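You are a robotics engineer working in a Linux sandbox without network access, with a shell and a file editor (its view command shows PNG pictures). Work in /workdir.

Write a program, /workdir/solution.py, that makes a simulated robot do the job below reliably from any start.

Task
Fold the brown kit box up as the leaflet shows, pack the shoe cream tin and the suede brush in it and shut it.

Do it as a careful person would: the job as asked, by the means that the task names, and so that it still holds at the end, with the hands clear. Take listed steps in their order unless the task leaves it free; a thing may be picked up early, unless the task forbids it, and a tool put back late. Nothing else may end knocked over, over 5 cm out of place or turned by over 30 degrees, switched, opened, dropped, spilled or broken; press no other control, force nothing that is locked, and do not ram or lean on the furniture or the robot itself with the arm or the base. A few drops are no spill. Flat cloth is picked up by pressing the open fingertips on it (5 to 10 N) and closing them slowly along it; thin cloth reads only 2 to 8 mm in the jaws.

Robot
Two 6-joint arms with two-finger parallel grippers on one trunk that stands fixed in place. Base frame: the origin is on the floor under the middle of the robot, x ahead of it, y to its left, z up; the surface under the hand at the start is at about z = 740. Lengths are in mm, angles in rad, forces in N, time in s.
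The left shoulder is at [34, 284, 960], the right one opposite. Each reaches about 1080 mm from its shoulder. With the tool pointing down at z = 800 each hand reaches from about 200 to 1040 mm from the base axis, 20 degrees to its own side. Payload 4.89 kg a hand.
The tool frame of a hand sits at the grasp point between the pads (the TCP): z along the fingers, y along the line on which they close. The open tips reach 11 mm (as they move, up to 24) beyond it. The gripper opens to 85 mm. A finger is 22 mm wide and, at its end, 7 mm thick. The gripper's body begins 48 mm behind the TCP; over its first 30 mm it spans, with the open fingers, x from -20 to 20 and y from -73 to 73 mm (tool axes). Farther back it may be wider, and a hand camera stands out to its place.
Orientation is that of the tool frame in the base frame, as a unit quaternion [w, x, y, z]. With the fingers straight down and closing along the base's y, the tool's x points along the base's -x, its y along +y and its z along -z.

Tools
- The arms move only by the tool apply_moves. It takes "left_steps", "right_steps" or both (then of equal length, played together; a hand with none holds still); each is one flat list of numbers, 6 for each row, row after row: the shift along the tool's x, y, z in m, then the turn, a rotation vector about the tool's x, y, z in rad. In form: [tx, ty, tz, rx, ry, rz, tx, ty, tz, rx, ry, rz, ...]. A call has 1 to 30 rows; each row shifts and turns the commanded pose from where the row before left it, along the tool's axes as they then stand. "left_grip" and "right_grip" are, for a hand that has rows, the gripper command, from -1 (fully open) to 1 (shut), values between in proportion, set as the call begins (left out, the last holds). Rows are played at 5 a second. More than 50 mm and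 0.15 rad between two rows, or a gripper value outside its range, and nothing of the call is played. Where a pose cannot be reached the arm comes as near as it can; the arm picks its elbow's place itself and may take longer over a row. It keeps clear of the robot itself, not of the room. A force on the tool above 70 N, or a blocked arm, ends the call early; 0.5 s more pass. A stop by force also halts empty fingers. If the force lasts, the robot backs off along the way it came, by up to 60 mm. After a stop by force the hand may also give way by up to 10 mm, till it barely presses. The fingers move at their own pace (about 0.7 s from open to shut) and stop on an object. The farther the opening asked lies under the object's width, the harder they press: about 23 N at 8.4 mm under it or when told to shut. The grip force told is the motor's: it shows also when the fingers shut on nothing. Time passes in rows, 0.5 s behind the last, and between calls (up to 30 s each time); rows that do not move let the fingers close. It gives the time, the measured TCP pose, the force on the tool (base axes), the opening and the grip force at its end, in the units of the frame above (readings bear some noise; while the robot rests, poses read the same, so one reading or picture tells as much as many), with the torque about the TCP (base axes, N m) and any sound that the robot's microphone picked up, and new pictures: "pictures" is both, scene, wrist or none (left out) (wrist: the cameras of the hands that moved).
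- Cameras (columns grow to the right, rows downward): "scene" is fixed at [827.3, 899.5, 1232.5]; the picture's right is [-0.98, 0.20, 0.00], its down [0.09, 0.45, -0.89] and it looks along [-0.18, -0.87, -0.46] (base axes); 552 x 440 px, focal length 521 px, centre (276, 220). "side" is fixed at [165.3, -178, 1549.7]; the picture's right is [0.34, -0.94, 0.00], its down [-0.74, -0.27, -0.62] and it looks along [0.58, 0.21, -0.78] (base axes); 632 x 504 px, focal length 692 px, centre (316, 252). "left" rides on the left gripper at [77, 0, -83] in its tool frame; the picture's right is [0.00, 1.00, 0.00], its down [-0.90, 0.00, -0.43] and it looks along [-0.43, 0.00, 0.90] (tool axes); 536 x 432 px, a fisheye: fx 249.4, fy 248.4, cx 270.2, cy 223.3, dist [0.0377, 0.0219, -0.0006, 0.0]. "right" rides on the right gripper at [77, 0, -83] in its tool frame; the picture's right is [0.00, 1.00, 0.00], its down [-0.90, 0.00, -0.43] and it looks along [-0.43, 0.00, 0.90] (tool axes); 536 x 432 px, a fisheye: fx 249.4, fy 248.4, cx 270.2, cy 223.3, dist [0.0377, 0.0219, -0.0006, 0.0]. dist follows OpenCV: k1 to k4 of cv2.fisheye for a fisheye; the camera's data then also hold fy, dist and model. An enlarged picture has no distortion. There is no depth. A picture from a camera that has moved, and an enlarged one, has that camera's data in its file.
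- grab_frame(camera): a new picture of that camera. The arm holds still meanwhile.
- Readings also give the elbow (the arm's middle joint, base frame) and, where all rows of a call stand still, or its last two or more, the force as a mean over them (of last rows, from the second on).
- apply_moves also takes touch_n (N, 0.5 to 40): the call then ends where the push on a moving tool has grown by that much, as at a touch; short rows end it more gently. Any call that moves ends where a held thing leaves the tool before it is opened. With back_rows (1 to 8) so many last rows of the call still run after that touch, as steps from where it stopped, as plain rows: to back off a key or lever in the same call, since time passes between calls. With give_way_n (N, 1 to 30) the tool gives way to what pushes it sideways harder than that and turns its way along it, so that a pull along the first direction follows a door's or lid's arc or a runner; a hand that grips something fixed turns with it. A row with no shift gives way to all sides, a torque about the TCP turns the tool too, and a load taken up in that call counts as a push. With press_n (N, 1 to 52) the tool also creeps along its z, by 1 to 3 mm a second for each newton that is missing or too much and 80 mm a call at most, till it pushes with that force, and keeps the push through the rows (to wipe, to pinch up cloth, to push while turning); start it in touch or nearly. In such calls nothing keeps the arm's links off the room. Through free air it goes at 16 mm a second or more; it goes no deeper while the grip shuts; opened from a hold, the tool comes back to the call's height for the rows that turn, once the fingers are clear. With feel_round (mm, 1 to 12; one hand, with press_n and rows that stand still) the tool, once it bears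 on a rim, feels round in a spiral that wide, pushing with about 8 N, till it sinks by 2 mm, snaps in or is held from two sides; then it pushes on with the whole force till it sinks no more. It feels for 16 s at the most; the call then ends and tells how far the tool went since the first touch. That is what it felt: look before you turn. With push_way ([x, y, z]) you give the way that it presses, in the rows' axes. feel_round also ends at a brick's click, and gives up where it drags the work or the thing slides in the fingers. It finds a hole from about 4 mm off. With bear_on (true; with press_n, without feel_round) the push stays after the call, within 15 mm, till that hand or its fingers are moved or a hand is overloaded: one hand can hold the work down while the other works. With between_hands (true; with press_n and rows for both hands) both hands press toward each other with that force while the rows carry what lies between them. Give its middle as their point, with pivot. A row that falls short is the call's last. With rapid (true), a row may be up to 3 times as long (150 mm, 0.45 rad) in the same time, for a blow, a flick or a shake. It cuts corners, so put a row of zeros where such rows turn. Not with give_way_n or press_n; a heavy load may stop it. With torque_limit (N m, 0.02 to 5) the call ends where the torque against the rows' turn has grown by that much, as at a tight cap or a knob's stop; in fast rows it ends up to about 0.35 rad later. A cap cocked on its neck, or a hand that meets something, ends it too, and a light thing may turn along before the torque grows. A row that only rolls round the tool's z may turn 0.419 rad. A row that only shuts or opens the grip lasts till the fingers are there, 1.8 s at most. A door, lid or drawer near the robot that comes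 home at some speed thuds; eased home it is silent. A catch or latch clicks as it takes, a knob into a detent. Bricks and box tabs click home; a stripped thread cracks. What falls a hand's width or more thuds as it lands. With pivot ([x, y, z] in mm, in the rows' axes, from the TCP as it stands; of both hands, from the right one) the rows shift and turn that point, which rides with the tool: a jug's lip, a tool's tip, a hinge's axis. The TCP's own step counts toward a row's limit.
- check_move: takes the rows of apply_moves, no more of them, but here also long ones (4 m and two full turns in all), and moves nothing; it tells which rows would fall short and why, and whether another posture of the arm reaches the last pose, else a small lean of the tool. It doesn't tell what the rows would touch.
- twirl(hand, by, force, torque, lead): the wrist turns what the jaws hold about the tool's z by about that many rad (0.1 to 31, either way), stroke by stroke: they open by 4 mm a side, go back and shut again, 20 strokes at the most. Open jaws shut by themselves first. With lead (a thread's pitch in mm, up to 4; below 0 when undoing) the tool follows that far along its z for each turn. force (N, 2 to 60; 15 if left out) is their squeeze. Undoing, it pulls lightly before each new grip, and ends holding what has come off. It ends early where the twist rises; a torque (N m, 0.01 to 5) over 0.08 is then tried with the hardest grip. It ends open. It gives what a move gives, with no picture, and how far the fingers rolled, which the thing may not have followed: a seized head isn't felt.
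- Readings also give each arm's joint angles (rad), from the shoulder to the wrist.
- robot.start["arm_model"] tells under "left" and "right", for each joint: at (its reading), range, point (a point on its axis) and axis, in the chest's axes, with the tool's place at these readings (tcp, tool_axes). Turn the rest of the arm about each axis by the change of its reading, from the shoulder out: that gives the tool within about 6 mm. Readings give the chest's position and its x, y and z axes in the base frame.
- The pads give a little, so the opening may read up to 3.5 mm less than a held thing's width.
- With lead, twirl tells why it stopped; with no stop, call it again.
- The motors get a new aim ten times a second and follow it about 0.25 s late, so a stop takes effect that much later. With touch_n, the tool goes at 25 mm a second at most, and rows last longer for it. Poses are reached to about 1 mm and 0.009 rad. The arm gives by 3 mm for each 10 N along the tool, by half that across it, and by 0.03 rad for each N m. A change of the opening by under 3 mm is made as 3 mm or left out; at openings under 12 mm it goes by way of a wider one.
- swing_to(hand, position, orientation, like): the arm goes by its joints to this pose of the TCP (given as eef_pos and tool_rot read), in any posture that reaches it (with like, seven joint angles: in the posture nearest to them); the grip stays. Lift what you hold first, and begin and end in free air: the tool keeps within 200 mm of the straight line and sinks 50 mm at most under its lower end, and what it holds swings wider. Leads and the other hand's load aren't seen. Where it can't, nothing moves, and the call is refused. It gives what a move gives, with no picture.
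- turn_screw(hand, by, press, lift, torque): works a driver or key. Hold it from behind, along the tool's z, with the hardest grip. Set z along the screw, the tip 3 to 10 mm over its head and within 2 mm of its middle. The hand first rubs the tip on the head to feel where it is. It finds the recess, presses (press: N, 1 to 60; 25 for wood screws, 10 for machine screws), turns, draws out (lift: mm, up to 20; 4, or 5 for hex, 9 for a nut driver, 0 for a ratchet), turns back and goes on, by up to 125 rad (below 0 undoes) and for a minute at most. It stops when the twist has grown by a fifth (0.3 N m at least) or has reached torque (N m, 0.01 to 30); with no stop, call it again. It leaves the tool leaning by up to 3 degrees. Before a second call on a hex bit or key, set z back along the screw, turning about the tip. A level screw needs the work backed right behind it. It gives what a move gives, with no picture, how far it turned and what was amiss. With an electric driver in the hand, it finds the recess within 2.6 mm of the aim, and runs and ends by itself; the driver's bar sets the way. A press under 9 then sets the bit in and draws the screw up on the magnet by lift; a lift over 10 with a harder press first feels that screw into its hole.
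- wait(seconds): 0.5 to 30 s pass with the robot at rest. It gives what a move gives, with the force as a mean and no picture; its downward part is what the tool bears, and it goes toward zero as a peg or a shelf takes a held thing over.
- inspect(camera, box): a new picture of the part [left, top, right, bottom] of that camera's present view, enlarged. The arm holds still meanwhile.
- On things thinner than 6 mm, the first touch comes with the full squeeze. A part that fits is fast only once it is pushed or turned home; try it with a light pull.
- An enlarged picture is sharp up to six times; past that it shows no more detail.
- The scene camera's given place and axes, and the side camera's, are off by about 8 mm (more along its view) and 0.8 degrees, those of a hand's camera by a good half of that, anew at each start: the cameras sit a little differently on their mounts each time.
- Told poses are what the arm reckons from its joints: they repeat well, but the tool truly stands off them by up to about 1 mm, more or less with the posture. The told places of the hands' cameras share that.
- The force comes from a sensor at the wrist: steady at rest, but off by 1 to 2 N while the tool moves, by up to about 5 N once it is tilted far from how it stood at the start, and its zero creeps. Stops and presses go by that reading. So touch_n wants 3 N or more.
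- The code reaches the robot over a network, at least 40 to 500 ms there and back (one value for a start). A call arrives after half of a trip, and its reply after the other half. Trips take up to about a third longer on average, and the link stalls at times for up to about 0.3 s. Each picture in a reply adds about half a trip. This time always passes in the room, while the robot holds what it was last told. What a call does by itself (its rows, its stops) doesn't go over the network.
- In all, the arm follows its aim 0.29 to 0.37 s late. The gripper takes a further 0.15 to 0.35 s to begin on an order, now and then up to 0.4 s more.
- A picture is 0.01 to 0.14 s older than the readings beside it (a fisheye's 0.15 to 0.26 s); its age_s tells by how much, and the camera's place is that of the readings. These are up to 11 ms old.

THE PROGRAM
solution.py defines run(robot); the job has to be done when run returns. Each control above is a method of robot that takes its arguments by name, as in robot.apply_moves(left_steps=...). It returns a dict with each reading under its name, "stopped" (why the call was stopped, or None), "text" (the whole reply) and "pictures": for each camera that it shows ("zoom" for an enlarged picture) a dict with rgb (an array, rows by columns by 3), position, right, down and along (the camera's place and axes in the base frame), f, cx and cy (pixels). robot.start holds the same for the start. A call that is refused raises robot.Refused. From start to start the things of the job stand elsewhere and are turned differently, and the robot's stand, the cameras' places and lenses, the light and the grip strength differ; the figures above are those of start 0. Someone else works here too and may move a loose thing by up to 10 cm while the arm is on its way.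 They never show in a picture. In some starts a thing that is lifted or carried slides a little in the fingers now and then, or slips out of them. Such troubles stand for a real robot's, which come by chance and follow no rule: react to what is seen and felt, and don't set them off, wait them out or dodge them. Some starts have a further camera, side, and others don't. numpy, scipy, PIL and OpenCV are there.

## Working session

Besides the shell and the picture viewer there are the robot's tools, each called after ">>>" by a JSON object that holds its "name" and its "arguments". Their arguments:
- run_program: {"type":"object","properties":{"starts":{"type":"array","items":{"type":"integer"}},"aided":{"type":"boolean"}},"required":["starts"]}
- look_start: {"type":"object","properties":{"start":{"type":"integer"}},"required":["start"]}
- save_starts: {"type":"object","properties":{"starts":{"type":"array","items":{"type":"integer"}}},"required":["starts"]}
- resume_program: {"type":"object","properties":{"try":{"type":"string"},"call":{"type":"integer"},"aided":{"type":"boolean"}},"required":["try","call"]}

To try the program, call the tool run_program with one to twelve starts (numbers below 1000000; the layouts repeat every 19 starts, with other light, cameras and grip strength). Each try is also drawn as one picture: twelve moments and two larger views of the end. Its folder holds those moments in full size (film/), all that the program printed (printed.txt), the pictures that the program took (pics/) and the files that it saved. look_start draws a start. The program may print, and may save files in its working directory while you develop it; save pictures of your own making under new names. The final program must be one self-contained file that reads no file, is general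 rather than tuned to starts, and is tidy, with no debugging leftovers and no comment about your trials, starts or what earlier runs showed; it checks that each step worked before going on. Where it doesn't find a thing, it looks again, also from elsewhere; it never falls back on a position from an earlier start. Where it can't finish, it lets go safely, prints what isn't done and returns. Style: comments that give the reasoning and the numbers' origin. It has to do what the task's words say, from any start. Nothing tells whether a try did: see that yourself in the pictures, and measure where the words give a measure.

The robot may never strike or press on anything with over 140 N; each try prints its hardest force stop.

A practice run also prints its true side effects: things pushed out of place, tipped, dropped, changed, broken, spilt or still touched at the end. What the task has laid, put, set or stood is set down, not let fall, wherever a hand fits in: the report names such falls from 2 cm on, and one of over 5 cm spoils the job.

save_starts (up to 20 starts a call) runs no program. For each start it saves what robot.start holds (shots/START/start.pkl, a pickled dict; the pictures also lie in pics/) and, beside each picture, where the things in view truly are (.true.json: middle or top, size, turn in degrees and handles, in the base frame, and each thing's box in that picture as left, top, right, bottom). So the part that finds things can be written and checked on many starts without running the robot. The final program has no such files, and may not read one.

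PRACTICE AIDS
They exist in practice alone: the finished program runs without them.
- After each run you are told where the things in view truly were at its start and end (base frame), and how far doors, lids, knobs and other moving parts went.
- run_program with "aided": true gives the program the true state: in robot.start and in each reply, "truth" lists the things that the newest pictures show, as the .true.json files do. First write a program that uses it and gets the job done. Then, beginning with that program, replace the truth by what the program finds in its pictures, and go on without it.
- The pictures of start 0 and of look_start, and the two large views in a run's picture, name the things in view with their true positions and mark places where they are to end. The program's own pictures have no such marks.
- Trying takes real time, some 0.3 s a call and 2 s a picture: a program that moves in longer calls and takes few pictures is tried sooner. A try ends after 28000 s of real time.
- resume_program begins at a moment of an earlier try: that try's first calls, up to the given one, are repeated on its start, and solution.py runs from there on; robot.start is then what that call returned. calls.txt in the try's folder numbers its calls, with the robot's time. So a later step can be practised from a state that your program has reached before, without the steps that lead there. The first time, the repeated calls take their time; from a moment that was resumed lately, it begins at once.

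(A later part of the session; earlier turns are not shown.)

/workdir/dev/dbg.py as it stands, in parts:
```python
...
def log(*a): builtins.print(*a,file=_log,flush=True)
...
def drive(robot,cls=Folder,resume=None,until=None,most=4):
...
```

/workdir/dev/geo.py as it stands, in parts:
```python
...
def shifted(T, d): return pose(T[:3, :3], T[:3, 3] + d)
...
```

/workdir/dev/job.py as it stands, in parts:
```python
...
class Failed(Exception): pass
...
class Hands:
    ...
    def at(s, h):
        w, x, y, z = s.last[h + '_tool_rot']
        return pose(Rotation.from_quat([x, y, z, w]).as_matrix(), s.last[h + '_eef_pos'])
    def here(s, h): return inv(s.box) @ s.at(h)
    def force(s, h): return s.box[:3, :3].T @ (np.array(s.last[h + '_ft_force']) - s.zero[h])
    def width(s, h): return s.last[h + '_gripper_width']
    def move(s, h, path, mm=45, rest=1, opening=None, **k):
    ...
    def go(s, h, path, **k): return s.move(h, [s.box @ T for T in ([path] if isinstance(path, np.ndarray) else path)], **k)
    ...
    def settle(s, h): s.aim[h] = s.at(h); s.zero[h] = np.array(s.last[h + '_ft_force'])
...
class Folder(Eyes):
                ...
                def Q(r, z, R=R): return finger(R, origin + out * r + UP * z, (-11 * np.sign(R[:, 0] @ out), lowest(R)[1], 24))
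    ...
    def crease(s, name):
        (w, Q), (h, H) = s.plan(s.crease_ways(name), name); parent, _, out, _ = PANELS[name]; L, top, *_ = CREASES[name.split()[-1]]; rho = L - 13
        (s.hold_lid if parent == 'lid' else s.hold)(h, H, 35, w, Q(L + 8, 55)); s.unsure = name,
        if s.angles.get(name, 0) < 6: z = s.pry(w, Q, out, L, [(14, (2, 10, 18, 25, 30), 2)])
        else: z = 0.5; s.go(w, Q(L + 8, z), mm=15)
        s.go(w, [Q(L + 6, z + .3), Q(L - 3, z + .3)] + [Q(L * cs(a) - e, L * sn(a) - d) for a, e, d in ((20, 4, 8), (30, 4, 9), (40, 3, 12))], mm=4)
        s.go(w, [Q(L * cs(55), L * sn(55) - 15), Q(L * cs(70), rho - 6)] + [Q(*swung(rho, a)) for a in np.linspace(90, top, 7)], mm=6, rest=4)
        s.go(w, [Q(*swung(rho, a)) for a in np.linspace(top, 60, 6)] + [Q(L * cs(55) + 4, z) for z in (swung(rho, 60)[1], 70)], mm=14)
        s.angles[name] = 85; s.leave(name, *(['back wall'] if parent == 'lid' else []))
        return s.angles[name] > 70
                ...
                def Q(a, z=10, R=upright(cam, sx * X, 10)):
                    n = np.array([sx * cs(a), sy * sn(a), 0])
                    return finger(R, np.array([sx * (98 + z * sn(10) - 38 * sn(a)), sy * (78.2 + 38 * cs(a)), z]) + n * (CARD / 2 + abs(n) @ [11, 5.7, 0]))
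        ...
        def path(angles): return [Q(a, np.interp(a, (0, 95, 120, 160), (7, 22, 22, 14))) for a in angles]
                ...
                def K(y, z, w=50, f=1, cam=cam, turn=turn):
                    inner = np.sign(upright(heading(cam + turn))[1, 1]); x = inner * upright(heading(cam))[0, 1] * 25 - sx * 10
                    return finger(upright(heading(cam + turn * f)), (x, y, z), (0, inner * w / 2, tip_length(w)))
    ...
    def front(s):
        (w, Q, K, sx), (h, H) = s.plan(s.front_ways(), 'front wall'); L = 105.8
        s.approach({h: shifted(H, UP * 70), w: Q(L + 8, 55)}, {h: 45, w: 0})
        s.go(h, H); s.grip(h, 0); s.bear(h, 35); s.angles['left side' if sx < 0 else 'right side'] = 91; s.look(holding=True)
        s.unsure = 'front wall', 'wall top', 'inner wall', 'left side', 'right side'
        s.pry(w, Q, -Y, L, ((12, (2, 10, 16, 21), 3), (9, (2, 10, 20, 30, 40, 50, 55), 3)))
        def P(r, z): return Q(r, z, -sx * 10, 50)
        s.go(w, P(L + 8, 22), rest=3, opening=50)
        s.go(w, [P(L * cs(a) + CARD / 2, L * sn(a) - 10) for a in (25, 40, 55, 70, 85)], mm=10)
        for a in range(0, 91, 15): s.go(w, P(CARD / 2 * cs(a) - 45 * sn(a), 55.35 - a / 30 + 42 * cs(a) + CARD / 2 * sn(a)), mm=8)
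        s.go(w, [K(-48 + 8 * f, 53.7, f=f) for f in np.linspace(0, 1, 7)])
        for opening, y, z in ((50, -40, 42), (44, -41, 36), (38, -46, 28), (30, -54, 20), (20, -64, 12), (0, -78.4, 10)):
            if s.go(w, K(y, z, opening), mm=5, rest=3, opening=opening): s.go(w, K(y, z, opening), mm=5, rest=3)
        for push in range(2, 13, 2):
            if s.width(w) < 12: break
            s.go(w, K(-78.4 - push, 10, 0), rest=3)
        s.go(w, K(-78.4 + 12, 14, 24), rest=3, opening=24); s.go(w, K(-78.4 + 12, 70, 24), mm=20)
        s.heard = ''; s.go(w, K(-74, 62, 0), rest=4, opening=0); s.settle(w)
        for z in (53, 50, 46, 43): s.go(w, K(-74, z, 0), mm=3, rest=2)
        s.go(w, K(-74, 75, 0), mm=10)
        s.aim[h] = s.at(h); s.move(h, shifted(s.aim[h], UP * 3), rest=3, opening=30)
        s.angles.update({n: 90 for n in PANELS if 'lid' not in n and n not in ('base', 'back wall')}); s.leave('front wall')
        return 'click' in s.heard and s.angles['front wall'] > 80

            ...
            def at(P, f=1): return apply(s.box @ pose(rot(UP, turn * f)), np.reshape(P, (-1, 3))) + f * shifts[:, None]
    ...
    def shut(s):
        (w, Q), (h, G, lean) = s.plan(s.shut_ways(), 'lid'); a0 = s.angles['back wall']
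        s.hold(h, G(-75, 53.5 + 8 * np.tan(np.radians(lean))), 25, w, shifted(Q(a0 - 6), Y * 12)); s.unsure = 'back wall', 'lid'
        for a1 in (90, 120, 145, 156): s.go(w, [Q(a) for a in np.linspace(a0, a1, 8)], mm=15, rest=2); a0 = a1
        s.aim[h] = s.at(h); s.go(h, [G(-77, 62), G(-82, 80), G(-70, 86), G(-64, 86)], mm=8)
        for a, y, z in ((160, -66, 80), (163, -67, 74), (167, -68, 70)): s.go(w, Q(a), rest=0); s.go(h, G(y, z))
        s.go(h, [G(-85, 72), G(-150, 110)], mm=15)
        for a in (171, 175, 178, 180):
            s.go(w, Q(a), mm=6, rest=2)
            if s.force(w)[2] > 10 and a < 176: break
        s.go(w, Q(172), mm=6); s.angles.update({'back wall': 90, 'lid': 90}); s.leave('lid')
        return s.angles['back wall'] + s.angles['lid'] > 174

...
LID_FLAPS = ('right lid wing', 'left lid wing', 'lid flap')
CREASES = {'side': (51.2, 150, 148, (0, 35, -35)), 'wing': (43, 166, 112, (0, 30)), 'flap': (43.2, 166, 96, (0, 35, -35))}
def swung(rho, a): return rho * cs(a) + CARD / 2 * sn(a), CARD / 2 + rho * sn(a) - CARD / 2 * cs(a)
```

View /workdir/tmp/m.png

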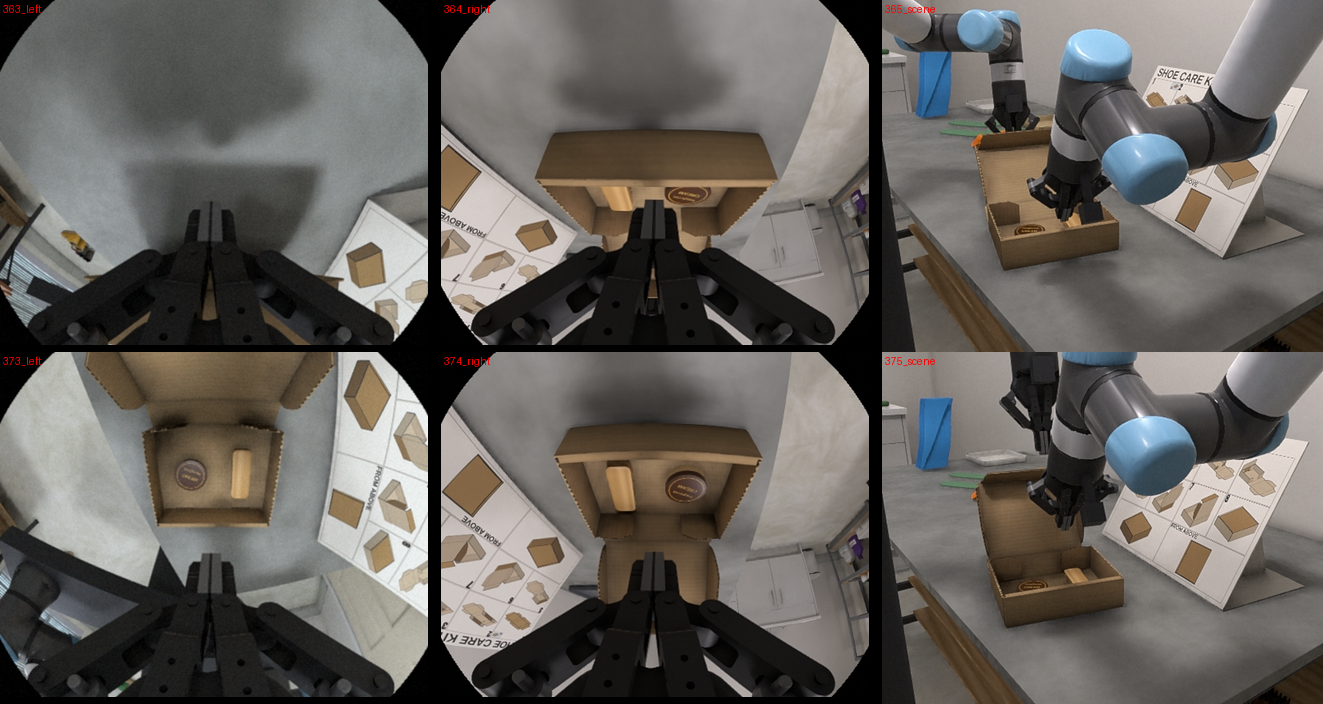

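```bash
cd /workdir && python3 - <<'E'
p='dev/job.py'; t=open(p).read()
def cut(a,b,new):
    global t
    i=t.index(a); j=t.index(b,i) if b else len(t); t=t[:i]+new+t[j:]
def rep(a,b):
    global t
    assert a in t, a
    t=t.replace(a,b)
cut("        for opening, y, z in ((50, -40, 42)","        s.aim[h] = s.at(h); s.move(h, shifted(s.aim[h], UP * 3)",'''        for opening, y, z in ((50, -40, 42), (44, -41, 36), (38, -46, 28), (31, -53, 20), (28, -56, 10)):
            for _ in range(3):
                if not s.go(w, K(y, z, opening), mm=5, rest=3, opening=opening): break
        s.settle(w); z = 10
        for y in np.arange(-78.4, -95, -2):
            s.go(w, K(y, z, 0), mm=3, rest=4, opening=0); z += np.clip((s.force(w)[2] + 3) / 4, -1, 2)
            if s.width(w) < 12: break
        y = s.here(w)[1, 3]
        s.go(w, K(y + 12, 14, 24), rest=3, opening=24); s.go(w, K(y + 12, 70, 24), mm=20)
        s.heard = ''; s.go(w, K(y + 2, 64, 0), rest=4, opening=0); s.settle(w)
        for z in (54, 51, 48, 45, 42, 39):
            s.go(w, K(y + 2, z, 0), mm=3, rest=2)
            if s.force(w)[2] > 22: break
        s.go(w, K(y + 2, 75, 0), mm=10)
''')
rep("""for a in np.linspace(90, top, 7)], mm=6, rest=4)
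""","""for a in np.linspace(90, top, 7)], mm=6, rest=2)
        end = shifted(Q(*swung(rho, top)), UP * z); s.go(w, shifted(Q(*swung(rho, top)), UP * np.clip((end - s.here(w))[2, 3], -4, 0) * (parent == 'lid')), rest=3)
""")
rep("'wing': (43, 166,","'wing': (43, 169,")
rep("'flap': (43.2, 166,","'flap': (43.2, 162,")
open(p,'w').write(t)
E
cat > solution.py <<'E'
import sys; sys.path.insert(0,'/workdir/dev')
from dbg import *
def run(robot): drive(robot,resume=('040_start0',7),until=7,most=0)
E
```

```text
(no output)
```

>>> {"name": "resume_program", "arguments": {"try": "040_start0", "call": 150, "aided": true}}

```text
start 0: the program ran to its end; ended at 525 s after 55 calls; force stops 0; side effects: none; picture: runs/041_start0/film.png
truly, at the start (base frame, mm): brown kit box middle [744.0, 85.0, 741.0], turned -39.0 degrees; shoe cream tin middle [503.0, -90.0, 750.0], turned -163.0 degrees; brown kit box inside top [746.0, 86.0, 743.0], turned -39.0 degrees; suede brush middle [561.0, -218.0, 752.0], turned -169.0 degrees; leaflet middle [879.0, -190.0, 873.0], turned -138.0 degrees; brown kit box inner wall middle [641.0, -43.0, 741.0], turned to -0.0 degrees (shut 90.0, open 0.0); brown kit box right front ear middle [771.0, -76.0, 741.0], turned to -0.0 degrees (shut 90.0, open 0.0); brown kit box wall top middle [659.0, -21.0, 741.0], turned to -0.0 degrees (shut 90.0, open 0.0); brown kit box left side middle [650.0, 162.0, 741.0], turned to 0.0 degrees (shut 90.0, open 0.0); brown kit box left front ear middle [582.0, 78.0, 741.0], turned to -0.0 degrees (shut 90.0, open 0.0); brown kit box front wall middle [677.0, 2.0, 741.0], turned to -0.0 degrees (shut 90.0, open 0.0); brown kit box left back ear middle [717.0, 245.0, 741.0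], turned to 0.0 degrees (shut 90.0, open 0.0); brown kit box right side middle [839.0, 8.0, 741.0], turned to 0.0 degrees (shut 90.0, open 0.0); brown kit box back wall middle [812.0, 168.0, 741.0], turned to -0.0 degrees (shut 90.0, open 0.0); brown kit box left lid wing middle [792.0, 320.0, 741.0], turned to 0.0 degrees (shut 90.0, open 0.0)
truly, at the end (base frame, mm): brown kit box middle [696.0, 102.0, 741.0], turned -30.0 degrees; shoe cream tin middle [503.0, -90.0, 750.0], turned -163.0 degrees; brown kit box inside top [697.0, 103.0, 743.0], turned -30.0 degrees; suede brush middle [561.0, -218.0, 752.0], turned -169.0 degrees; brown kit box left side middle [612.0, 150.0, 767.0], turned to 90.4 degrees (shut 90.0, open 0.0); brown kit box left back ear middle [677.0, 205.0, 767.0], turned to 87.1 degrees (shut 90.0, open 0.0); brown kit box left front ear middle [599.0, 67.0, 767.0], turned to 89.6 degrees (shut 90.0, open 0.0); brown kit box wall top middle [657.0, 34.0, 793.0], turned to 89.5 degrees (shut 90.0, open 0.0); brown kit box inner wall middle [659.0, 37.0, 767.0], turned to 89.7 degrees (shut 90.0, open 0.0); brown kit box front wall middle [656.0, 31.0, 767.0], turned to 89.4 degrees (shut 90.0, open 0.0); brown kit box back wall middle [749.0, 195.0, 742.0], turned to 0.1 degrees (shut 90.0, open 0.0); brown kit box right front ear middle [716.0, 0.0, 767.0], turned to 89.6 degrees (shut 90.0, open 0.0); brown kit box right back ear middle [795.0, 138.0, 767.0], turned to 85.5 degrees (shut 90.0, open 0.0); brown kit box right side middle [780.0, 54.0, 767.0], turned to 89.2 degrees (shut 90.0, open 0.0); brown kit box left lid wing middle [705.0, 342.0, 742.0], turned to 0.0 degrees (shut 90.0, open 0.0); brown kit box lid middle [800.0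, 284.0, 742.0], turned to -0.2 degrees (shut 90.0, open 0.0)
truly, parts that move: brown kit box inner wall turns from 90 (shut) to 0 (open) degrees: -0 at the start, -0 to 109.6 on the way, 89.7 at the end; brown kit box right front ear turns from 90 (shut) to 0 (open) degrees: -0 at the start, -12.3 to 160.8 on the way, 89.6 at the end; brown kit box wall top turns from 90 (shut) to 0 (open) degrees: -0 at the start, -0 to 97.4 on the way, 89.5 at the end; brown kit box left side turns from 90 (shut) to 0 (open) degrees: 0 at the start, 0 to 142.6 on the way, 90.4 at the end; brown kit box left front ear turns from 90 (shut) to 0 (open) degrees: -0 at the start, -17.2 to 162.9 on the way, 89.6 at the end; brown kit box front wall turns from 90 (shut) to 0 (open) degrees: -0 at the start, -0 to 90.7 on the way, 89.4 at the end; brown kit box left back ear turns from 90 (shut) to 0 (open) degrees: 0 at the start, -17.1 to 163 on the way, 87.1 at the end; brown kit box right side turns from 90 (shut) to 0 (open) degrees: 0 at the start, 0 to 140.6 on the way, 89.2 at the end
```

```bash
cd /workdir; cat runs/041_start0/log.txt | grep -v "pry:\|bear" | sed 's/front://' | cut -c1-110 | tail -32
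```

```text
  ![163] stopped in row 7 (right hand): the force on the tool changed by as much as was asked; the commanded  
 [174] 324 R(10.9,-206.2,19.1) F(-0.1,-0.7,0.4) w50  d(0.4,2.9,0.4)
 [175] 325 R(10.9,-103.6,92.8) F(0.1,-2.1,0.6) w50 FW=76 IW=7 WT=8 d(0.2,2.8,0.5)
 [176] 326 R(10.9,-94.0,94.8) F(0.3,-1.6,-0.6) w50 FW=82 d(0.2,2.8,0.5)
 [177] 326 R(11.0,-82.8,94.0) F(1.3,-2.6,1.0) w50 FW=89 RFE=89 d(0.2,2.8,0.5)
 [178] 326 R(11.1,-71.8,89.9) F(0.2,-3.2,2.7) w50 IW=11 LFE=93 RFE=93 WT=13 d(0.2,2.8,0.5)
 [179] 326 R(10.7,-61.8,84.2) F(0.4,-2.9,4.4) w50 FW=91 IW=14 LFE=95 RFE=96 WT=26 d(0.2,2.8,0.5)
 [180] 326 R(10.8,-53.9,75.5) F(0.7,-1.0,4.4) w50 RFE=100 WT=41 d(0.2,2.8,0.5)
 [181] 326 R(10.9,-48.6,65.5) F(0.2,0.9,5.7) w50 RFE=106 RS=79 WT=56 d(0.2,2.8,0.5)
 [182] 326 R(10.6,-46.4,54.6) F(-0.0,0.4,6.3) w50 LFE=90 RFE=110 RS=84 WT=71 d(0.2,2.8,0.5)
 [183] 327 R(35.5,-64.4,53.5) F(0.8,0.1,3.5) w50 IW=12 WT=74 d(0.0,2.7,0.5)
 [184] 330 R(35.7,-64.0,42.8) F(-1.8,0.0,6.5) w51 RFE=108 RS=92 WT=88 d(0.0,2.7,0.5)
 [185] 330 R(35.8,-60.0,42.0) F(-1.2,2.5,13.3) w46 IW=14 d(0.0,2.7,0.5)
 [186] 330 R(35.9,-61.4,38.3) F(-1.4,3.3,17.5) w40 IW=38 RFE=105 WT=75 d(0.0,2.7,0.5)
 [187] 330 R(36.0,-66.9,22.8) F(0.4,1.0,4.5) w32 FW=88 IW=46 RFE=90 WT=97 d(0.0,2.7,0.5)
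 [188] 330 R(35.6,-68.6,13.1) F(0.4,2.4,4.5) w28 IW=58 d(0.1,2.5,0.4)
 [189] 333 R(34.5,-75.1,12.3) F(-2.5,8.9,3.5) w18 IW=90 RS=89 WT=78 d(0.2,-0.2,-0.7)
 [190] 333 R(34.4,-79.0,12.4) F(-3.9,3.5,1.4) w10 FW=90 IW=110 WT=70 d(0.2,-0.2,-0.7)
 [191] 336 R(36.0,-80.7,11.4) F(-0.4,-2.8,-4.5) w24 IW=101 WT=78 d(0.2,-0.2,-0.7)
 [192] 336 R(35.7,-80.0,66.9) F(-0.1,-2.6,-5.0) w24  d(0.2,-0.2,-0.7)
 [193] 337 R(36.2,-77.8,60.8) F(-0.7,-2.9,-4.9)   d(0.2,-0.2,-0.7)
 [194] 339 R(35.1,-77.2,54.1) F(0.5,-0.2,0.7)   d(0.2,-0.2,-0.7)
  ![195]  heard: click, click
 [195] 339 R(35.2,-77.2,53.4) F(0.7,0.5,4.3)  IW=99 WT=80 d(0.2,-0.2,-0.7)
 [196] 339 R(35.1,-77.2,53.2) F(0.2,0.0,8.8)   d(0.2,-0.2,-0.7)
 [197] 339 R(35.1,-76.6,52.8) F(-0.8,-0.7,14.8)   d(0.2,-0.2,-0.7)
 [198] 339 R(35.1,-76.3,52.3) F(-2.2,-0.5,19.7)  IW=94 WT=86 d(0.2,-0.2,-0.7)
 [199] 339 R(35.0,-76.0,52.1) F(-2.8,-1.7,24.3)  IW=90 WT=89 d(0.2,-0.2,-0.7)
 [200] 341 R(34.9,-76.6,75.4) F(0.3,-0.3,0.2)   d(0.2,-0.2,-0.7)
 [201] 342 L(-98.2,15.5,-0.6) F(-2.1,-2.6,21.4) w35  d(0.9,0.2,-0.6)
 [205] LOOK b (0.6,-0.2,-0.4) d(0.3,0.5,-0.2) FW=89/89
END 205 t=524 BW=0 FW=89 IW=90 LBE=87 LFE=90 LW=0 LS=90 LID=-0 RBE=86 RFE=90 RS=89 WT=90
```

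```bash
cd /workdir && python3 - <<'E'
p='dev/job.py'; t=open(p).read()
def cut(a,b,new):
    global t
    i=t.index(a); j=t.index(b,i) if b else len(t); t=t[:i]+new+t[j:]
def rep(a,b):
    global t
    assert a in t, a
    t=t.replace(a,b)
cut("        for opening, y, z in ((50, -40, 42)","        y = s.here(w)[1, 3]",'''        def reach(opening, y, z):
            for _ in range(3):
                if not s.go(w, K(y, z, opening), mm=5, rest=3, opening=opening): break
        for station in ((50, -40, 42), (44, -41, 36), (38, -46, 28), (31, -53, 20)): reach(*station)
        middle = -70
        for _ in range(4):
            reach(28, middle + 14, 10); z = 10
            for y in middle - np.arange(8.4, 22, 2.5):
                s.go(w, K(y, z, 0), mm=3, rest=4, opening=0); z += np.clip(s.force(w)[2] / 4, -1, 2)
                if s.width(w) < 12: break
            if s.width(w) < 12: break
            middle = s.here(w)[1, 3] + (28 - s.width(w)) / 2
''')
rep("""        for a1 in (90, 120, 145, 156): s.go(w, [Q(a) for a in np.linspace(a0, a1, 8)], mm=15, rest=2); a0 = a1
""","""        s.go(w, [Q(a) for a in np.linspace(a0, 100, 9)], mm=15, rest=2)
        if s.go(w, [Q(a) for a in np.linspace(105, 156, 9)], mm=8, touch_n=15): raise Failed('a wing has caught on a side')
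""")
rep("for z in (54, 51, 48, 45, 42, 39):","for z in (54, 49, 44, 41, 38):")
open(p,'w').write(t)
E
cat > solution.py <<'E'
import sys; sys.path.insert(0,'/workdir/dev')
from dbg import *
def run(robot): drive(robot,most=2)
E
cat > dev/sum.sh <<'E'
#!/bin/bash
# sum.sh RUN : one line per notable event
for d in /workdir/runs/$1_start*; do echo "## $(basename $d)"; grep -h "RETRY\|  room\|END\|NOT OK\|Error\|limit\|blocked" $d/log.txt | cut -c1-130; done
E
chmod +x dev/sum.sh
python3 -c "import sys; sys.path.insert(0,'dev'); import job"
```

```text
(no output)
```

>>> {"name": "run_program", "arguments": {"starts": [6,8,9,10,11,12], "aided": true}}

```text
start 6: the program ran to its end; ended at 1070 s after 399 calls; force stops 0; side effects: kit box front is still touched; kit box roll is still touched; kit box lid is still touched; picture: runs/042_start6/film.png
truly, at the start (base frame, mm): brown kit box middle [620.0, 88.0, 741.0], turned -55.0 degrees; shoe cream tin middle [395.0, -33.0, 750.0], turned -147.0 degrees; brown kit box inside top [622.0, 89.0, 743.0], turned -55.0 degrees; suede brush middle [420.0, -164.0, 752.0], turned -61.0 degrees; brown kit box left lid wing middle [730.0, 302.0, 741.0], turned to 0.0 degrees (shut 90.0, open 0.0); brown kit box left back ear middle [638.0, 250.0, 741.0], turned to 0.0 degrees (shut 90.0, open 0.0); brown kit box lid middle [792.0, 209.0, 741.0], turned to 0.0 degrees (shut 90.0, open 0.0); brown kit box lid flap middle [872.0, 265.0, 741.0], turned to 0.0 degrees (shut 90.0, open 0.0); brown kit box back wall middle [708.0, 150.0, 741.0], turned to -0.0 degrees (shut 90.0, open 0.0); brown kit box left side middle [550.0, 188.0, 741.0], turned to 0.0 degrees (shut 90.0, open 0.0); brown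 kit box right front ear middle [603.0, -73.0, 741.0], turned to -0.0 degrees (shut 90.0, open 0.0); brown kit box right lid wing middle [859.0, 119.0, 741.0], turned to 0.0 degrees (shut 90.0, open 0.0); leaflet middle [843.0, -138.0, 873.0], turned -138.0 degrees; brown kit box right back ear middle [778.0, 50.0, 741.0], turned to 0.0 degrees (shut 90.0, open 0.0); brown kit box inner wall middle [486.0, -6.0, 741.0], turned to -0.0 degrees (shut 90.0, open 0.0); brown kit box wall top middle [509.0, 10.0, 741.0], turned to -0.0 degrees (shut 90.0, open 0.0)
truly, at the end (base frame, mm): brown kit box middle [554.0, 67.0, 742.0], turned -55.0 degrees; shoe cream tin middle [528.0, 100.0, 754.0], turned -52.0 degrees; brown kit box inside top [555.0, 68.0, 743.0], turned -55.0 degrees; suede brush middle [576.0, 29.0, 755.0], turned -145.0 degrees; brown kit box wall top middle [490.0, 22.0, 792.0], turned to 89.7 degrees (shut 90.0, open 0.0); brown kit box front wall middle [487.0, 20.0, 767.0], turned to 90.5 degrees (shut 90.0, open 0.0); brown kit box lid flap middle [560.0, 71.0, 904.0], turned to 91.8 degrees (shut 90.0, open 0.0); brown kit box inner wall middle [493.0, 24.0, 767.0], turned to 89.5 degrees (shut 90.0, open 0.0); brown kit box right front ear middle [529.0, -34.0, 767.0], turned to 90.0 degrees (shut 90.0, open 0.0); brown kit box left front ear middle [451.0, 76.0, 766.0], turned to 90.0 degrees (shut 90.0, open 0.0); brown kit box lid middle [607.0, 105.0, 851.0], turned to 61.2 degrees (shut 90.0, open 0.0); brown kit box left lid wing middle [540.0, 168.0, 844.0], turned to 96.2 degrees (shut 90.0, open 0.0); brown kit box right lid wing middle [645.0, 20.0, 844.0], turned to 93.9 degrees (shut 90.0, open 0.0); brown kit box left side middle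 [498.0, 145.0, 767.0], turned to 91.3 degrees (shut 90.0, open 0.0); brown kit box right side middle [610.0, -12.0, 767.0], turned to 89.4 degrees (shut 90.0, open 0.0); brown kit box back wall middle [630.0, 121.0, 764.0], turned to 60.7 degrees (shut 90.0, open 0.0)
truly, parts that move: brown kit box left lid wing turns from 90 (shut) to 0 (open) degrees: 0 at the start, 0 to 169.7 on the way, 96.2 at the end; brown kit box left back ear turns from 90 (shut) to 0 (open) degrees: 0 at the start, -27.9 to 168.2 on the way, 90.9 at the end; brown kit box lid turns from 90 (shut) to 0 (open) degrees: 0 at the start, -0.5 to 91.9 on the way, 61.2 at the end; brown kit box lid flap turns from 90 (shut) to 0 (open) degrees: 0 at the start, 0 to 162.1 on the way, 91.8 at the end; brown kit box back wall turns from 90 (shut) to 0 (open) degrees: -0 at the start, -0.2 to 90.5 on the way, 60.7 at the end; brown kit box left side turns from 90 (shut) to 0 (open) degrees: 0 at the start, 0 to 146.9 on the way, 91.3 at the end; brown kit box right front ear turns from 90 (shut) to 0 (open) degrees: -0 at the start, -13.9 to 165.3 on the way, 90 at the end; brown kit box right lid wing turns from 90 (shut) to 0 (open) degrees: 0 at the start, 0 to 168.9 on the way, 93.9 at the end
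not ok 15 lid shut

start 8: the program ran to its end; ended at 994 s after 411 calls; force stops 0; side effects: kit box front is still touched; kit box roll is still touched; kit box lid is still touched; picture: runs/042_start8/film.png
truly, at the start (base frame, mm): brown kit box middle [627.0, -33.0, 741.0], turned -12.0 degrees; shoe cream tin middle [369.0, -175.0, 750.0], turned -132.0 degrees; brown kit box inside top [627.0, -31.0, 743.0], turned -12.0 degrees; suede brush middle [448.0, -224.0, 752.0], turned 68.0 degrees; leaflet middle [806.0, -257.0, 873.0], turned -134.0 degrees; brown kit box left back ear middle [528.0, 96.0, 741.0], turned to 0.0 degrees (shut 90.0, open 0.0); brown kit box back wall middle [648.0, 72.0, 741.0], turned to -0.0 degrees (shut 90.0, open 0.0); brown kit box left lid wing middle [560.0, 198.0, 741.0], turned to 0.0 degrees (shut 90.0, open 0.0); brown kit box lid middle [669.0, 172.0, 741.0], turned to -0.0 degrees (shut 90.0, open 0.0); brown kit box left side middle [507.0, -9.0, 741.0], turned to 0.0 degrees (shut 90.0, open 0.0); brown kit box lid flap middle [688.0, 268.0, 741.0], turned to 0.0 degrees (shut 90.0, open 0.0); brown kit box right back ear middle [768.0, 47.0, 741.0], turned to 0.0 degrees (shut 90.0, open 0.0); brown kit box right lid wing middle [779.0, 153.0, 741.0], turned to 0.0 degrees (shut 90.0, open 0.0); brown kit box inner wall middle [594.0, -194.0, 741.0], turned to -0.0 degrees (shut 90.0, open 0.0); brown kit box right front ear middle [725.0, -163.0, 741.0], turned to -0.0 degrees (shut 90.0, open 0.0); brown kit box wall top middle [599.0, -166.0, 741.0], turned to -0.0 degrees (shut 90.0, open 0.0)
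truly, at the end (base frame, mm): brown kit box middle [618.0, -15.0, 742.0], turned -13.0 degrees; shoe cream tin middle [581.0, -10.0, 754.0], turned -85.0 degrees; brown kit box inside top [618.0, -13.0, 743.0], turned -13.0 degrees; suede brush middle [661.0, -26.0, 755.0], turned 77.0 degrees; brown kit box wall top middle [601.0, -92.0, 793.0], turned to 88.8 degrees (shut 90.0, open 0.0); brown kit box front wall middle [600.0, -95.0, 767.0], turned to 89.6 degrees (shut 90.0, open 0.0); brown kit box lid flap middle [620.0, -7.0, 905.0], turned to 90.9 degrees (shut 90.0, open 0.0); brown kit box inner wall middle [601.0, -88.0, 768.0], turned to 90.4 degrees (shut 90.0, open 0.0); brown kit box left front ear middle [535.0, -77.0, 766.0], turned to 89.6 degrees (shut 90.0, open 0.0); brown kit box right front ear middle [666.0, -107.0, 767.0], turned to 89.6 degrees (shut 90.0, open 0.0); brown kit box lid middle [633.0, 49.0, 852.0], turned to 61.5 degrees (shut 90.0, open 0.0); brown kit box left lid wing middle [540.0, 52.0, 844.0], turned to 93.6 degrees (shut 90.0, open 0.0); brown kit box right lid wing middle [718.0, 11.0, 844.0], turned to 92.0 degrees (shut 90.0, open 0.0); brown kit box left side middle [524.0, 6.0, 768.0], turned to 91.0 degrees (shut 90.0, open 0.0); brown kit box right side middle [712.0, -37.0, 768.0], turned to 89.3 degrees (shut 90.0, open 0.0); brown kit box back wall middle [639.0, 77.0, 765.0], turned to 60.0 degrees (shut 90.0, open 0.0)
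truly, parts that move: brown kit box left back ear turns from 90 (shut) to 0 (open) degrees: 0 at the start, -21 to 164.4 on the way, 88 at the end; brown kit box back wall turns from 90 (shut) to 0 (open) degrees: -0 at the start, -0 to 90.5 on the way, 60 at the end; brown kit box left lid wing turns from 90 (shut) to 0 (open) degrees: 0 at the start, -0.1 to 168.1 on the way, 93.6 at the end; brown kit box lid turns from 90 (shut) to 0 (open) degrees: -0 at the start, -0.6 to 91.7 on the way, 61.5 at the end; brown kit box left side turns from 90 (shut) to 0 (open) degrees: 0 at the start, 0 to 143.9 on the way, 91 at the end; brown kit box lid flap turns from 90 (shut) to 0 (open) degrees: 0 at the start, 0 to 162.1 on the way, 90.9 at the end; brown kit box right back ear turns from 90 (shut) to 0 (open) degrees: 0 at the start, -18.2 to 164.3 on the way, 87.6 at the end; brown kit box right lid wing turns from 90 (shut) to 0 (open) degrees: 0 at the start, 0 to 167.2 on the way, 92 at the end
not ok 15 lid shut

start 9: the program ran to its end; ended at 724 s after 332 calls; force stops 0; side effects: none; picture: runs/042_start9/film.png
truly, at the start (base frame, mm): brown kit box middle [656.0, 168.0, 741.0], turned -47.0 degrees; shoe cream tin middle [341.0, -22.0, 750.0], turned -121.0 degrees; brown kit box inside top [657.0, 169.0, 743.0], turned -47.0 degrees; suede brush middle [538.0, -175.0, 752.0], turned -1.0 degrees; brown kit box left side middle [572.0, 257.0, 741.0], turned to 0.0 degrees (shut 90.0, open 0.0); brown kit box left back ear middle [650.0, 330.0, 741.0], turned to 0.0 degrees (shut 90.0, open 0.0); leaflet middle [868.0, -74.0, 873.0], turned -142.0 degrees; brown kit box left front ear middle [494.0, 184.0, 741.0],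 turned to -0.0 degrees (shut 90.0, open 0.0); brown kit box back wall middle [734.0, 241.0, 741.0], turned to -0.0 degrees (shut 90.0, open 0.0); brown kit box left lid wing middle [735.0, 395.0, 741.0], turned to 0.0 degrees (shut 90.0, open 0.0); brown kit box right front ear middle [661.0, 6.0, 741.0], turned to -0.0 degrees (shut 90.0, open 0.0); brown kit box front wall middle [578.0, 95.0, 741.0], turned to -0.0 degrees (shut 90.0, open 0.0); brown kit box lid middle [809.0, 311.0, 741.0], turned to 0.0 degrees (shut 90.0, open 0.0); brown kit box wall top middle [556.0, 75.0, 741.0], turned to -0.0 degrees (shut 90.0, open 0.0); brown kit box inner wall middle [536.0, 56.0, 741.0], turned to -0.0 degrees (shut 90.0, open 0.0); brown kit box right side middle [739.0, 79.0, 741.0], turned to 0.0 degrees (shut 90.0, open 0.0)
truly, at the end (base frame, mm): brown kit box middle [655.0, 167.0, 741.0], turned -46.0 degrees; shoe cream tin middle [341.0, -22.0, 750.0], turned -121.0 degrees; brown kit box inside top [656.0, 169.0, 743.0], turned -46.0 degrees; suede brush middle [538.0, -175.0, 752.0], turned -1.0 degrees; brown kit box left side middle [585.0, 240.0, 767.0], turned to 81.1 degrees (shut 90.0, open 0.0); brown kit box left back ear middle [662.0, 275.0, 771.0], turned to 86.2 degrees (shut 90.0, open 0.0); brown kit box left front ear middle [548.0, 164.0, 771.0], turned to 86.7 degrees (shut 90.0, open 0.0); brown kit box inner wall middle [562.0, 78.0, 788.0], turned to 58.1 degrees (shut 90.0, open 0.0); brown kit box right front ear middle [649.0, 57.0, 774.0], turned to 85.6 degrees (shut 90.0, open 0.0); brown kit box back wall middle [732.0, 242.0, 742.0], turned to 0.0 degrees (shut 90.0, open 0.0); brown kit box front wall middle [579.0, 94.0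, 750.0], turned to 19.9 degrees (shut 90.0, open 0.0); brown kit box wall top middle [560.0, 76.0, 761.0], turned to 24.4 degrees (shut 90.0, open 0.0); brown kit box right back ear middle [765.0, 168.0, 774.0], turned to 86.4 degrees (shut 90.0, open 0.0); brown kit box right side middle [727.0, 93.0, 766.0], turned to 74.4 degrees (shut 90.0, open 0.0); brown kit box left lid wing middle [730.0, 395.0, 742.0], turned to 0.1 degrees (shut 90.0, open 0.0); brown kit box lid middle [805.0, 313.0, 742.0], turned to -0.0 degrees (shut 90.0, open 0.0)
truly, parts that move: brown kit box left side turns from 90 (shut) to 0 (open) degrees: 0 at the start, 0 to 145.8 on the way, 81.1 at the end; brown kit box left back ear turns from 90 (shut) to 0 (open) degrees: 0 at the start, -26 to 161.7 on the way, 86.2 at the end; brown kit box left front ear turns from 90 (shut) to 0 (open) degrees: -0 at the start, -26 to 162.6 on the way, 86.7 at the end; brown kit box back wall turns from 90 (shut) to 0 (open) degrees: -0 at the start, -0 to 0.4 on the way, 0 at the end; brown kit box left lid wing turns from 90 (shut) to 0 (open) degrees: 0 at the start, 0 to 0.1 on the way, 0.1 at the end; brown kit box right front ear turns from 90 (shut) to 0 (open) degrees: -0 at the start, -14 to 163 on the way, 85.6 at the end; brown kit box front wall turns from 90 (shut) to 0 (open) degrees: -0 at the start, -0 to 90.7 on the way, 19.9 at the end; brown kit box lid turns from 90 (shut) to 0 (open) degrees: 0 at the start, -0.4 to 0 on the way, -0 at the end
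not ok 7 front wall rolled over

start 10: the program ran to its end; ended at 824 s after 330 calls; force stops 0; side effects: none; picture: runs/042_start10/film.png
truly, at the start (base frame, mm): brown kit box middle [652.0, 113.0, 741.0], turned -13.0 degrees; shoe cream tin middle [443.0, -56.0, 750.0], turned -157.0 degrees; brown kit box inside top [653.0, 115.0, 743.0], turned -13.0 degrees; suede brush middle [498.0, -171.0, 752.0], turned 35.0 degrees; brown kit box back wall middle [677.0, 218.0, 741.0], turned to -0.0 degrees (shut 90.0, open 0.0); brown kit box left back ear middle [558.0, 245.0, 741.0], turned to 0.0 degrees (shut 90.0, open 0.0); brown kit box lid middle [700.0, 317.0, 741.0], turned to -0.0 degrees (shut 90.0, open 0.0); brown kit box left lid wing middle [592.0, 346.0, 741.0], turned to 0.0 degrees (shut 90.0, open 0.0); brown kit box right back ear middle [795.0, 189.0, 741.0], turned to 0.0 degrees (shut 90.0, open 0.0); brown kit box left side middle [533.0, 141.0, 741.0], turned to 0.0 degrees (shut 90.0, open 0.0); brown kit box right lid wing middle [810.0, 294.0, 741.0], turned to 0.0 degrees (shut 90.0, open 0.0); brown kit box right side middle [771.0, 85.0, 741.0], turned to 0.0 degrees (shut 90.0, open 0.0); brown kit box lid flap middle [722.0, 412.0, 741.0], turned to 0.0 degrees (shut 90.0, open 0.0); brown kit box inner wall middle [614.0, -47.0, 741.0], turned to -0.0 degrees (shut 90.0, open 0.0); brown kit box wall top middle [621.0, -19.0, 741.0], turned to -0.0 degrees (shut 90.0, open 0.0); brown kit box front wall middle [628.0, 9.0, 741.0], turned to -0.0 degrees (shut 90.0, open 0.0)
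truly, at the end (base frame, mm): brown kit box middle [650.0, 113.0, 741.0], turned -14.0 degrees; shoe cream tin middle [443.0, -56.0, 750.0], turned -157.0 degrees; brown kit box inside top [651.0, 115.0, 743.0], turned -14.0 degrees; suede brush middle [498.0, -171.0, 752.0], turned 35.0 degrees; brown kit box left side middle [553.0, 138.0, 767.0], turned to 81.6 degrees (shut 90.0, open 0.0); brown kit box left back ear middle [600.0, 208.0, 771.0], turned to 87.3 degrees (shut 90.0, open 0.0); brown kit box left front ear middle [562.0, 54.0, 771.0], turned to 87.8 degrees (shut 90.0, open 0.0); brown kit box inner wall middle [618.0, -12.0, 790.0], turned to 56.0 degrees (shut 90.0, open 0.0); brown kit box back wall middle [677.0, 217.0, 742.0], turned to 0.0 degrees (shut 90.0, open 0.0); brown kit box right front ear middle [703.0, 16.0, 774.0], turned to 84.4 degrees (shut 90.0, open 0.0); brown kit box front wall middle [624.0, 11.0, 751.0], turned to 21.5 degrees (shut 90.0, open 0.0); brown kit box wall top middle [618.0, -14.0, 763.0], turned to 23.6 degrees (shut 90.0, open 0.0); brown kit box right back ear middle [743.0, 172.0, 773.0], turned to 86.9 degrees (shut 90.0, open 0.0); brown kit box right side middle [750.0, 88.0, 766.0], turned to 75.2 degrees (shut 90.0, open 0.0); brown kit box left lid wing middle [595.0, 347.0, 742.0], turned to 0.2 degrees (shut 90.0, open 0.0); brown kit box lid middle [702.0, 316.0, 742.0], turned to -0.1 degrees (shut 90.0, open 0.0)
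truly, parts that move: brown kit box back wall turns from 90 (shut) to 0 (open) degrees: -0 at the start, -0 to 0.3 on the way, 0 at the end; brown kit box left back ear turns from 90 (shut) to 0 (open) degrees: 0 at the start, -23 to 162.7 on the way, 87.3 at the end; brown kit box lid turns from 90 (shut) to 0 (open) degrees: -0 at the start, -0.3 to -0 on the way, -0.1 at the end; brown kit box left lid wing turns from 90 (shut) to 0 (open) degrees: 0 at the start, 0 to 0.2 on the way, 0.2 at the end; brown kit box right back ear turns from 90 (shut) to 0 (open) degrees: 0 at the start, -11.5 to 162.1 on the way, 86.9 at the end; brown kit box left side turns from 90 (shut) to 0 (open) degrees: 0 at the start, 0 to 144.6 on the way, 81.6 at the end; brown kit box right lid wing turns from 90 (shut) to 0 (open) degrees: 0 at the start, 0 to 0 on the way, 0 at the end; brown kit box right side turns from 90 (shut) to 0 (open) degrees: 0 at the start, 0 to 140.1 on the way, 75.2 at the end
not ok 7 front wall rolled over

start 11: the program ran to its end; ended at 824 s after 386 calls; force stops 0; side effects: kit box front is still touched; kit box roll is still touched; kit box lid is still touched; picture: runs/042_start11/film.png
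truly, at the start (base frame, mm): brown kit box middle [626.0, 165.0, 741.0], turned -75.0 degrees; shoe cream tin middle [402.0, 22.0, 750.0], turned -144.0 degrees; brown kit box inside top [627.0, 165.0, 743.0], turned -75.0 degrees; suede brush middle [507.0, -76.0, 752.0], turned -6.0 degrees; brown kit box left side middle [593.0, 283.0, 741.0], turned to 0.0 degrees (shut 90.0, open 0.0); brown kit box left front ear middle [490.0, 254.0, 741.0], turned to -0.0 degrees (shut 90.0, open 0.0); brown kit box left back ear middle [697.0, 311.0, 741.0], turned to 0.0 degrees (shut 90.0, open 0.0); brown kit box right front ear middle [554.0, 19.0, 741.0], turned to -0.0 degrees (shut 90.0, open 0.0); brown kit box right side middle [658.0, 47.0, 741.0], turned to 0.0 degrees (shut 90.0, open 0.0); brown kit box left lid wing middle [801.0, 329.0, 741.0], turned to 0.0 degrees (shut 90.0, open 0.0); leaflet middle [862.0, -92.0, 873.0], turned -148.0 degrees; brown kit box front wall middle [522.0, 137.0, 741.0], turned to -0.0 degrees (shut 90.0, open 0.0); brown kit box back wall middle [729.0, 193.0, 741.0], turned to -0.0 degrees (shut 90.0, open 0.0); brown kit box wall top middle [494.0, 129.0, 741.0], turned to -0.0 degrees (shut 90.0, open 0.0); brown kit box inner wall middle [467.0, 122.0, 741.0], turned to -0.0 degrees (shut 90.0, open 0.0); brown kit box right back ear middle [761.0, 75.0, 741.0], turned to 0.0 degrees (shut 90.0, open 0.0)
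truly, at the end (base frame, mm): brown kit box middle [519.0, 137.0, 742.0], turned -73.0 degrees; shoe cream tin middle [508.0, 172.0, 754.0], turned -66.0 degrees; brown kit box inside top [521.0, 137.0, 743.0], turned -73.0 degrees; suede brush middle [533.0, 93.0, 755.0], turned 18.0 degrees; brown kit box wall top middle [445.0, 113.0, 792.0], turned to 89.4 degrees (shut 90.0, open 0.0); brown kit box front wall middle [441.0, 112.0, 767.0], turned to 90.5 degrees (shut 90.0, open 0.0); brown kit box lid flap middle [526.0, 139.0, 905.0], turned to 89.4 degrees (shut 90.0, open 0.0); brown kit box inner wall middle [448.0, 114.0, 767.0], turned to 89.8 degrees (shut 90.0, open 0.0); brown kit box right front ear middle [464.0, 49.0, 767.0], turned to 90.0 degrees (shut 90.0, open 0.0); brown kit box left front ear middle [424.0, 177.0, 767.0], turned to 90.0 degrees (shut 90.0, open 0.0); brown kit box lid middle [582.0, 156.0, 852.0], turned to 61.6 degrees (shut 90.0, open 0.0); brown kit box right lid wing middle [592.0, 64.0, 844.0], turned to 92.8 degrees (shut 90.0, open 0.0); brown kit box left lid wing middle [537.0, 238.0, 844.0], turned to 93.0 degrees (shut 90.0, open 0.0); brown kit box right side middle [548.0, 45.0, 768.0], turned to 90.8 degrees (shut 90.0, open 0.0); brown kit box left side middle [490.0, 228.0, 768.0], turned to 90.6 degrees (shut 90.0, open 0.0); brown kit box back wall middle [609.0, 165.0, 765.0], turned to 60.1 degrees (shut 90.0, open 0.0)
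truly, parts that move: brown kit box left side turns from 90 (shut) to 0 (open) degrees: 0 at the start, 0 to 145.4 on the way, 90.6 at the end; brown kit box left front ear turns from 90 (shut) to 0 (open) degrees: -0 at the start, -24.8 to 168.3 on the way, 90 at the end; brown kit box left back ear turns from 90 (shut) to 0 (open) degrees: 0 at the start, -24.7 to 167 on the way, 88.7 at the end; brown kit box right front ear turns from 90 (shut) to 0 (open) degrees: -0 at the start, -19.8 to 168 on the way, 90 at the end; brown kit box right side turns from 90 (shut) to 0 (open) degrees: 0 at the start, 0 to 143.5 on the way, 90.8 at the end; brown kit box left lid wing turns from 90 (shut) to 0 (open) degrees: 0 at the start, 0 to 168 on the way, 93 at the end; brown kit box front wall turns from 90 (shut) to 0 (open) degrees: -0 at the start, -0 to 91.2 on the way, 90.5 at the end; brown kit box back wall turns from 90 (shut) to 0 (open) degrees: -0 at the start, -0.1 to 90.5 on the way, 60.1 at the end
not ok 15 lid shut

start 12: the program ran to its end; ended at 715 s after 346 calls; force stops 0; side effects: none; picture: runs/042_start12/film.png
truly, at the start (base frame, mm): brown kit box middle [662.0, 108.0, 741.0], turned -55.0 degrees; shoe cream tin middle [406.0, -55.0, 750.0], turned -131.0 degrees; brown kit box inside top [663.0, 109.0, 743.0], turned -55.0 degrees; suede brush middle [493.0, -112.0, 752.0], turned 170.0 degrees; brown kit box right front ear middle [644.0, -54.0, 741.0], turned to -0.0 degrees (shut 90.0, open 0.0); brown kit box inner wall middle [527.0, 14.0, 741.0], turned to -0.0 degrees (shut 90.0, open 0.0); brown kit box wall top middle [551.0, 30.0, 741.0], turned to -0.0 degrees (shut 90.0, open 0.0); brown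 kit box front wall middle [574.0, 46.0, 741.0], turned to -0.0 degrees (shut 90.0, open 0.0); brown kit box left back ear middle [680.0, 269.0, 741.0], turned to 0.0 degrees (shut 90.0, open 0.0); leaflet middle [843.0, -141.0, 873.0], turned -150.0 degrees; brown kit box left lid wing middle [772.0, 321.0, 741.0], turned to 0.0 degrees (shut 90.0, open 0.0); brown kit box right side middle [732.0, 8.0, 741.0], turned to 0.0 degrees (shut 90.0, open 0.0); brown kit box left side middle [592.0, 208.0, 741.0], turned to 0.0 degrees (shut 90.0, open 0.0); brown kit box left front ear middle [504.0, 146.0, 741.0], turned to -0.0 degrees (shut 90.0, open 0.0); brown kit box back wall middle [750.0, 169.0, 741.0], turned to -0.0 degrees (shut 90.0, open 0.0); brown kit box lid middle [834.0, 228.0, 741.0], turned to 0.0 degrees (shut 90.0, open 0.0)
truly, at the end (base frame, mm): brown kit box middle [639.0, 125.0, 741.0], turned -54.0 degrees; shoe cream tin middle [406.0, -55.0, 750.0], turned -131.0 degrees; brown kit box inside top [641.0, 126.0, 743.0], turned -54.0 degrees; suede brush middle [493.0, -112.0, 752.0], turned 170.0 degrees; brown kit box left side middle [580.0, 207.0, 767.0], turned to 80.4 degrees (shut 90.0, open 0.0); brown kit box left back ear middle [661.0, 230.0, 771.0], turned to 88.5 degrees (shut 90.0, open 0.0); brown kit box left front ear middle [533.0, 138.0, 772.0], turned to 88.4 degrees (shut 90.0, open 0.0); brown kit box inner wall middle [535.0, 51.0, 791.0], turned to 57.3 degrees (shut 90.0, open 0.0); brown kit box right front ear middle [616.0, 18.0, 773.0], turned to 84.5 degrees (shut 90.0, open 0.0); brown kit box back wall middle [726.0, 188.0, 742.0], turned to 0.0 degrees (shut 90.0, open 0.0); brown kit box front wall middle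 [554.0, 64.0, 751.0], turned to 22.7 degrees (shut 90.0, open 0.0); brown kit box wall top middle [533.0, 49.0, 764.0], turned to 22.7 degrees (shut 90.0, open 0.0); brown kit box right back ear middle [747.0, 111.0, 773.0], turned to 86.9 degrees (shut 90.0, open 0.0); brown kit box right side middle [699.0, 42.0, 767.0], turned to 77.0 degrees (shut 90.0, open 0.0); brown kit box left lid wing middle [747.0, 340.0, 742.0], turned to 0.5 degrees (shut 90.0, open 0.0); brown kit box lid middle [809.0, 247.0, 742.0], turned to -0.0 degrees (shut 90.0, open 0.0)
truly, parts that move: brown kit box right front ear turns from 90 (shut) to 0 (open) degrees: -0 at the start, -17.5 to 163 on the way, 84.5 at the end; brown kit box inner wall turns from 90 (shut) to 0 (open) degrees: -0 at the start, -0 to 122.1 on the way, 57.3 at the end; brown kit box wall top turns from 90 (shut) to 0 (open) degrees: -0 at the start, -0 to 57.2 on the way, 22.7 at the end; brown kit box front wall turns from 90 (shut) to 0 (open) degrees: -0 at the start, -0 to 90.8 on the way, 22.7 at the end; brown kit box left back ear turns from 90 (shut) to 0 (open) degrees: 0 at the start, -24.8 to 167.2 on the way, 88.5 at the end; brown kit box left lid wing turns from 90 (shut) to 0 (open) degrees: 0 at the start, 0 to 0.7 on the way, 0.5 at the end; brown kit box right side turns from 90 (shut) to 0 (open) degrees: 0 at the start, 0 to 142.7 on the way, 77 at the end; brown kit box left side turns from 90 (shut) to 0 (open) degrees: 0 at the start, 0 to 145.4 on the way, 80.4 at the end
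not ok 7 front wall rolled over
```

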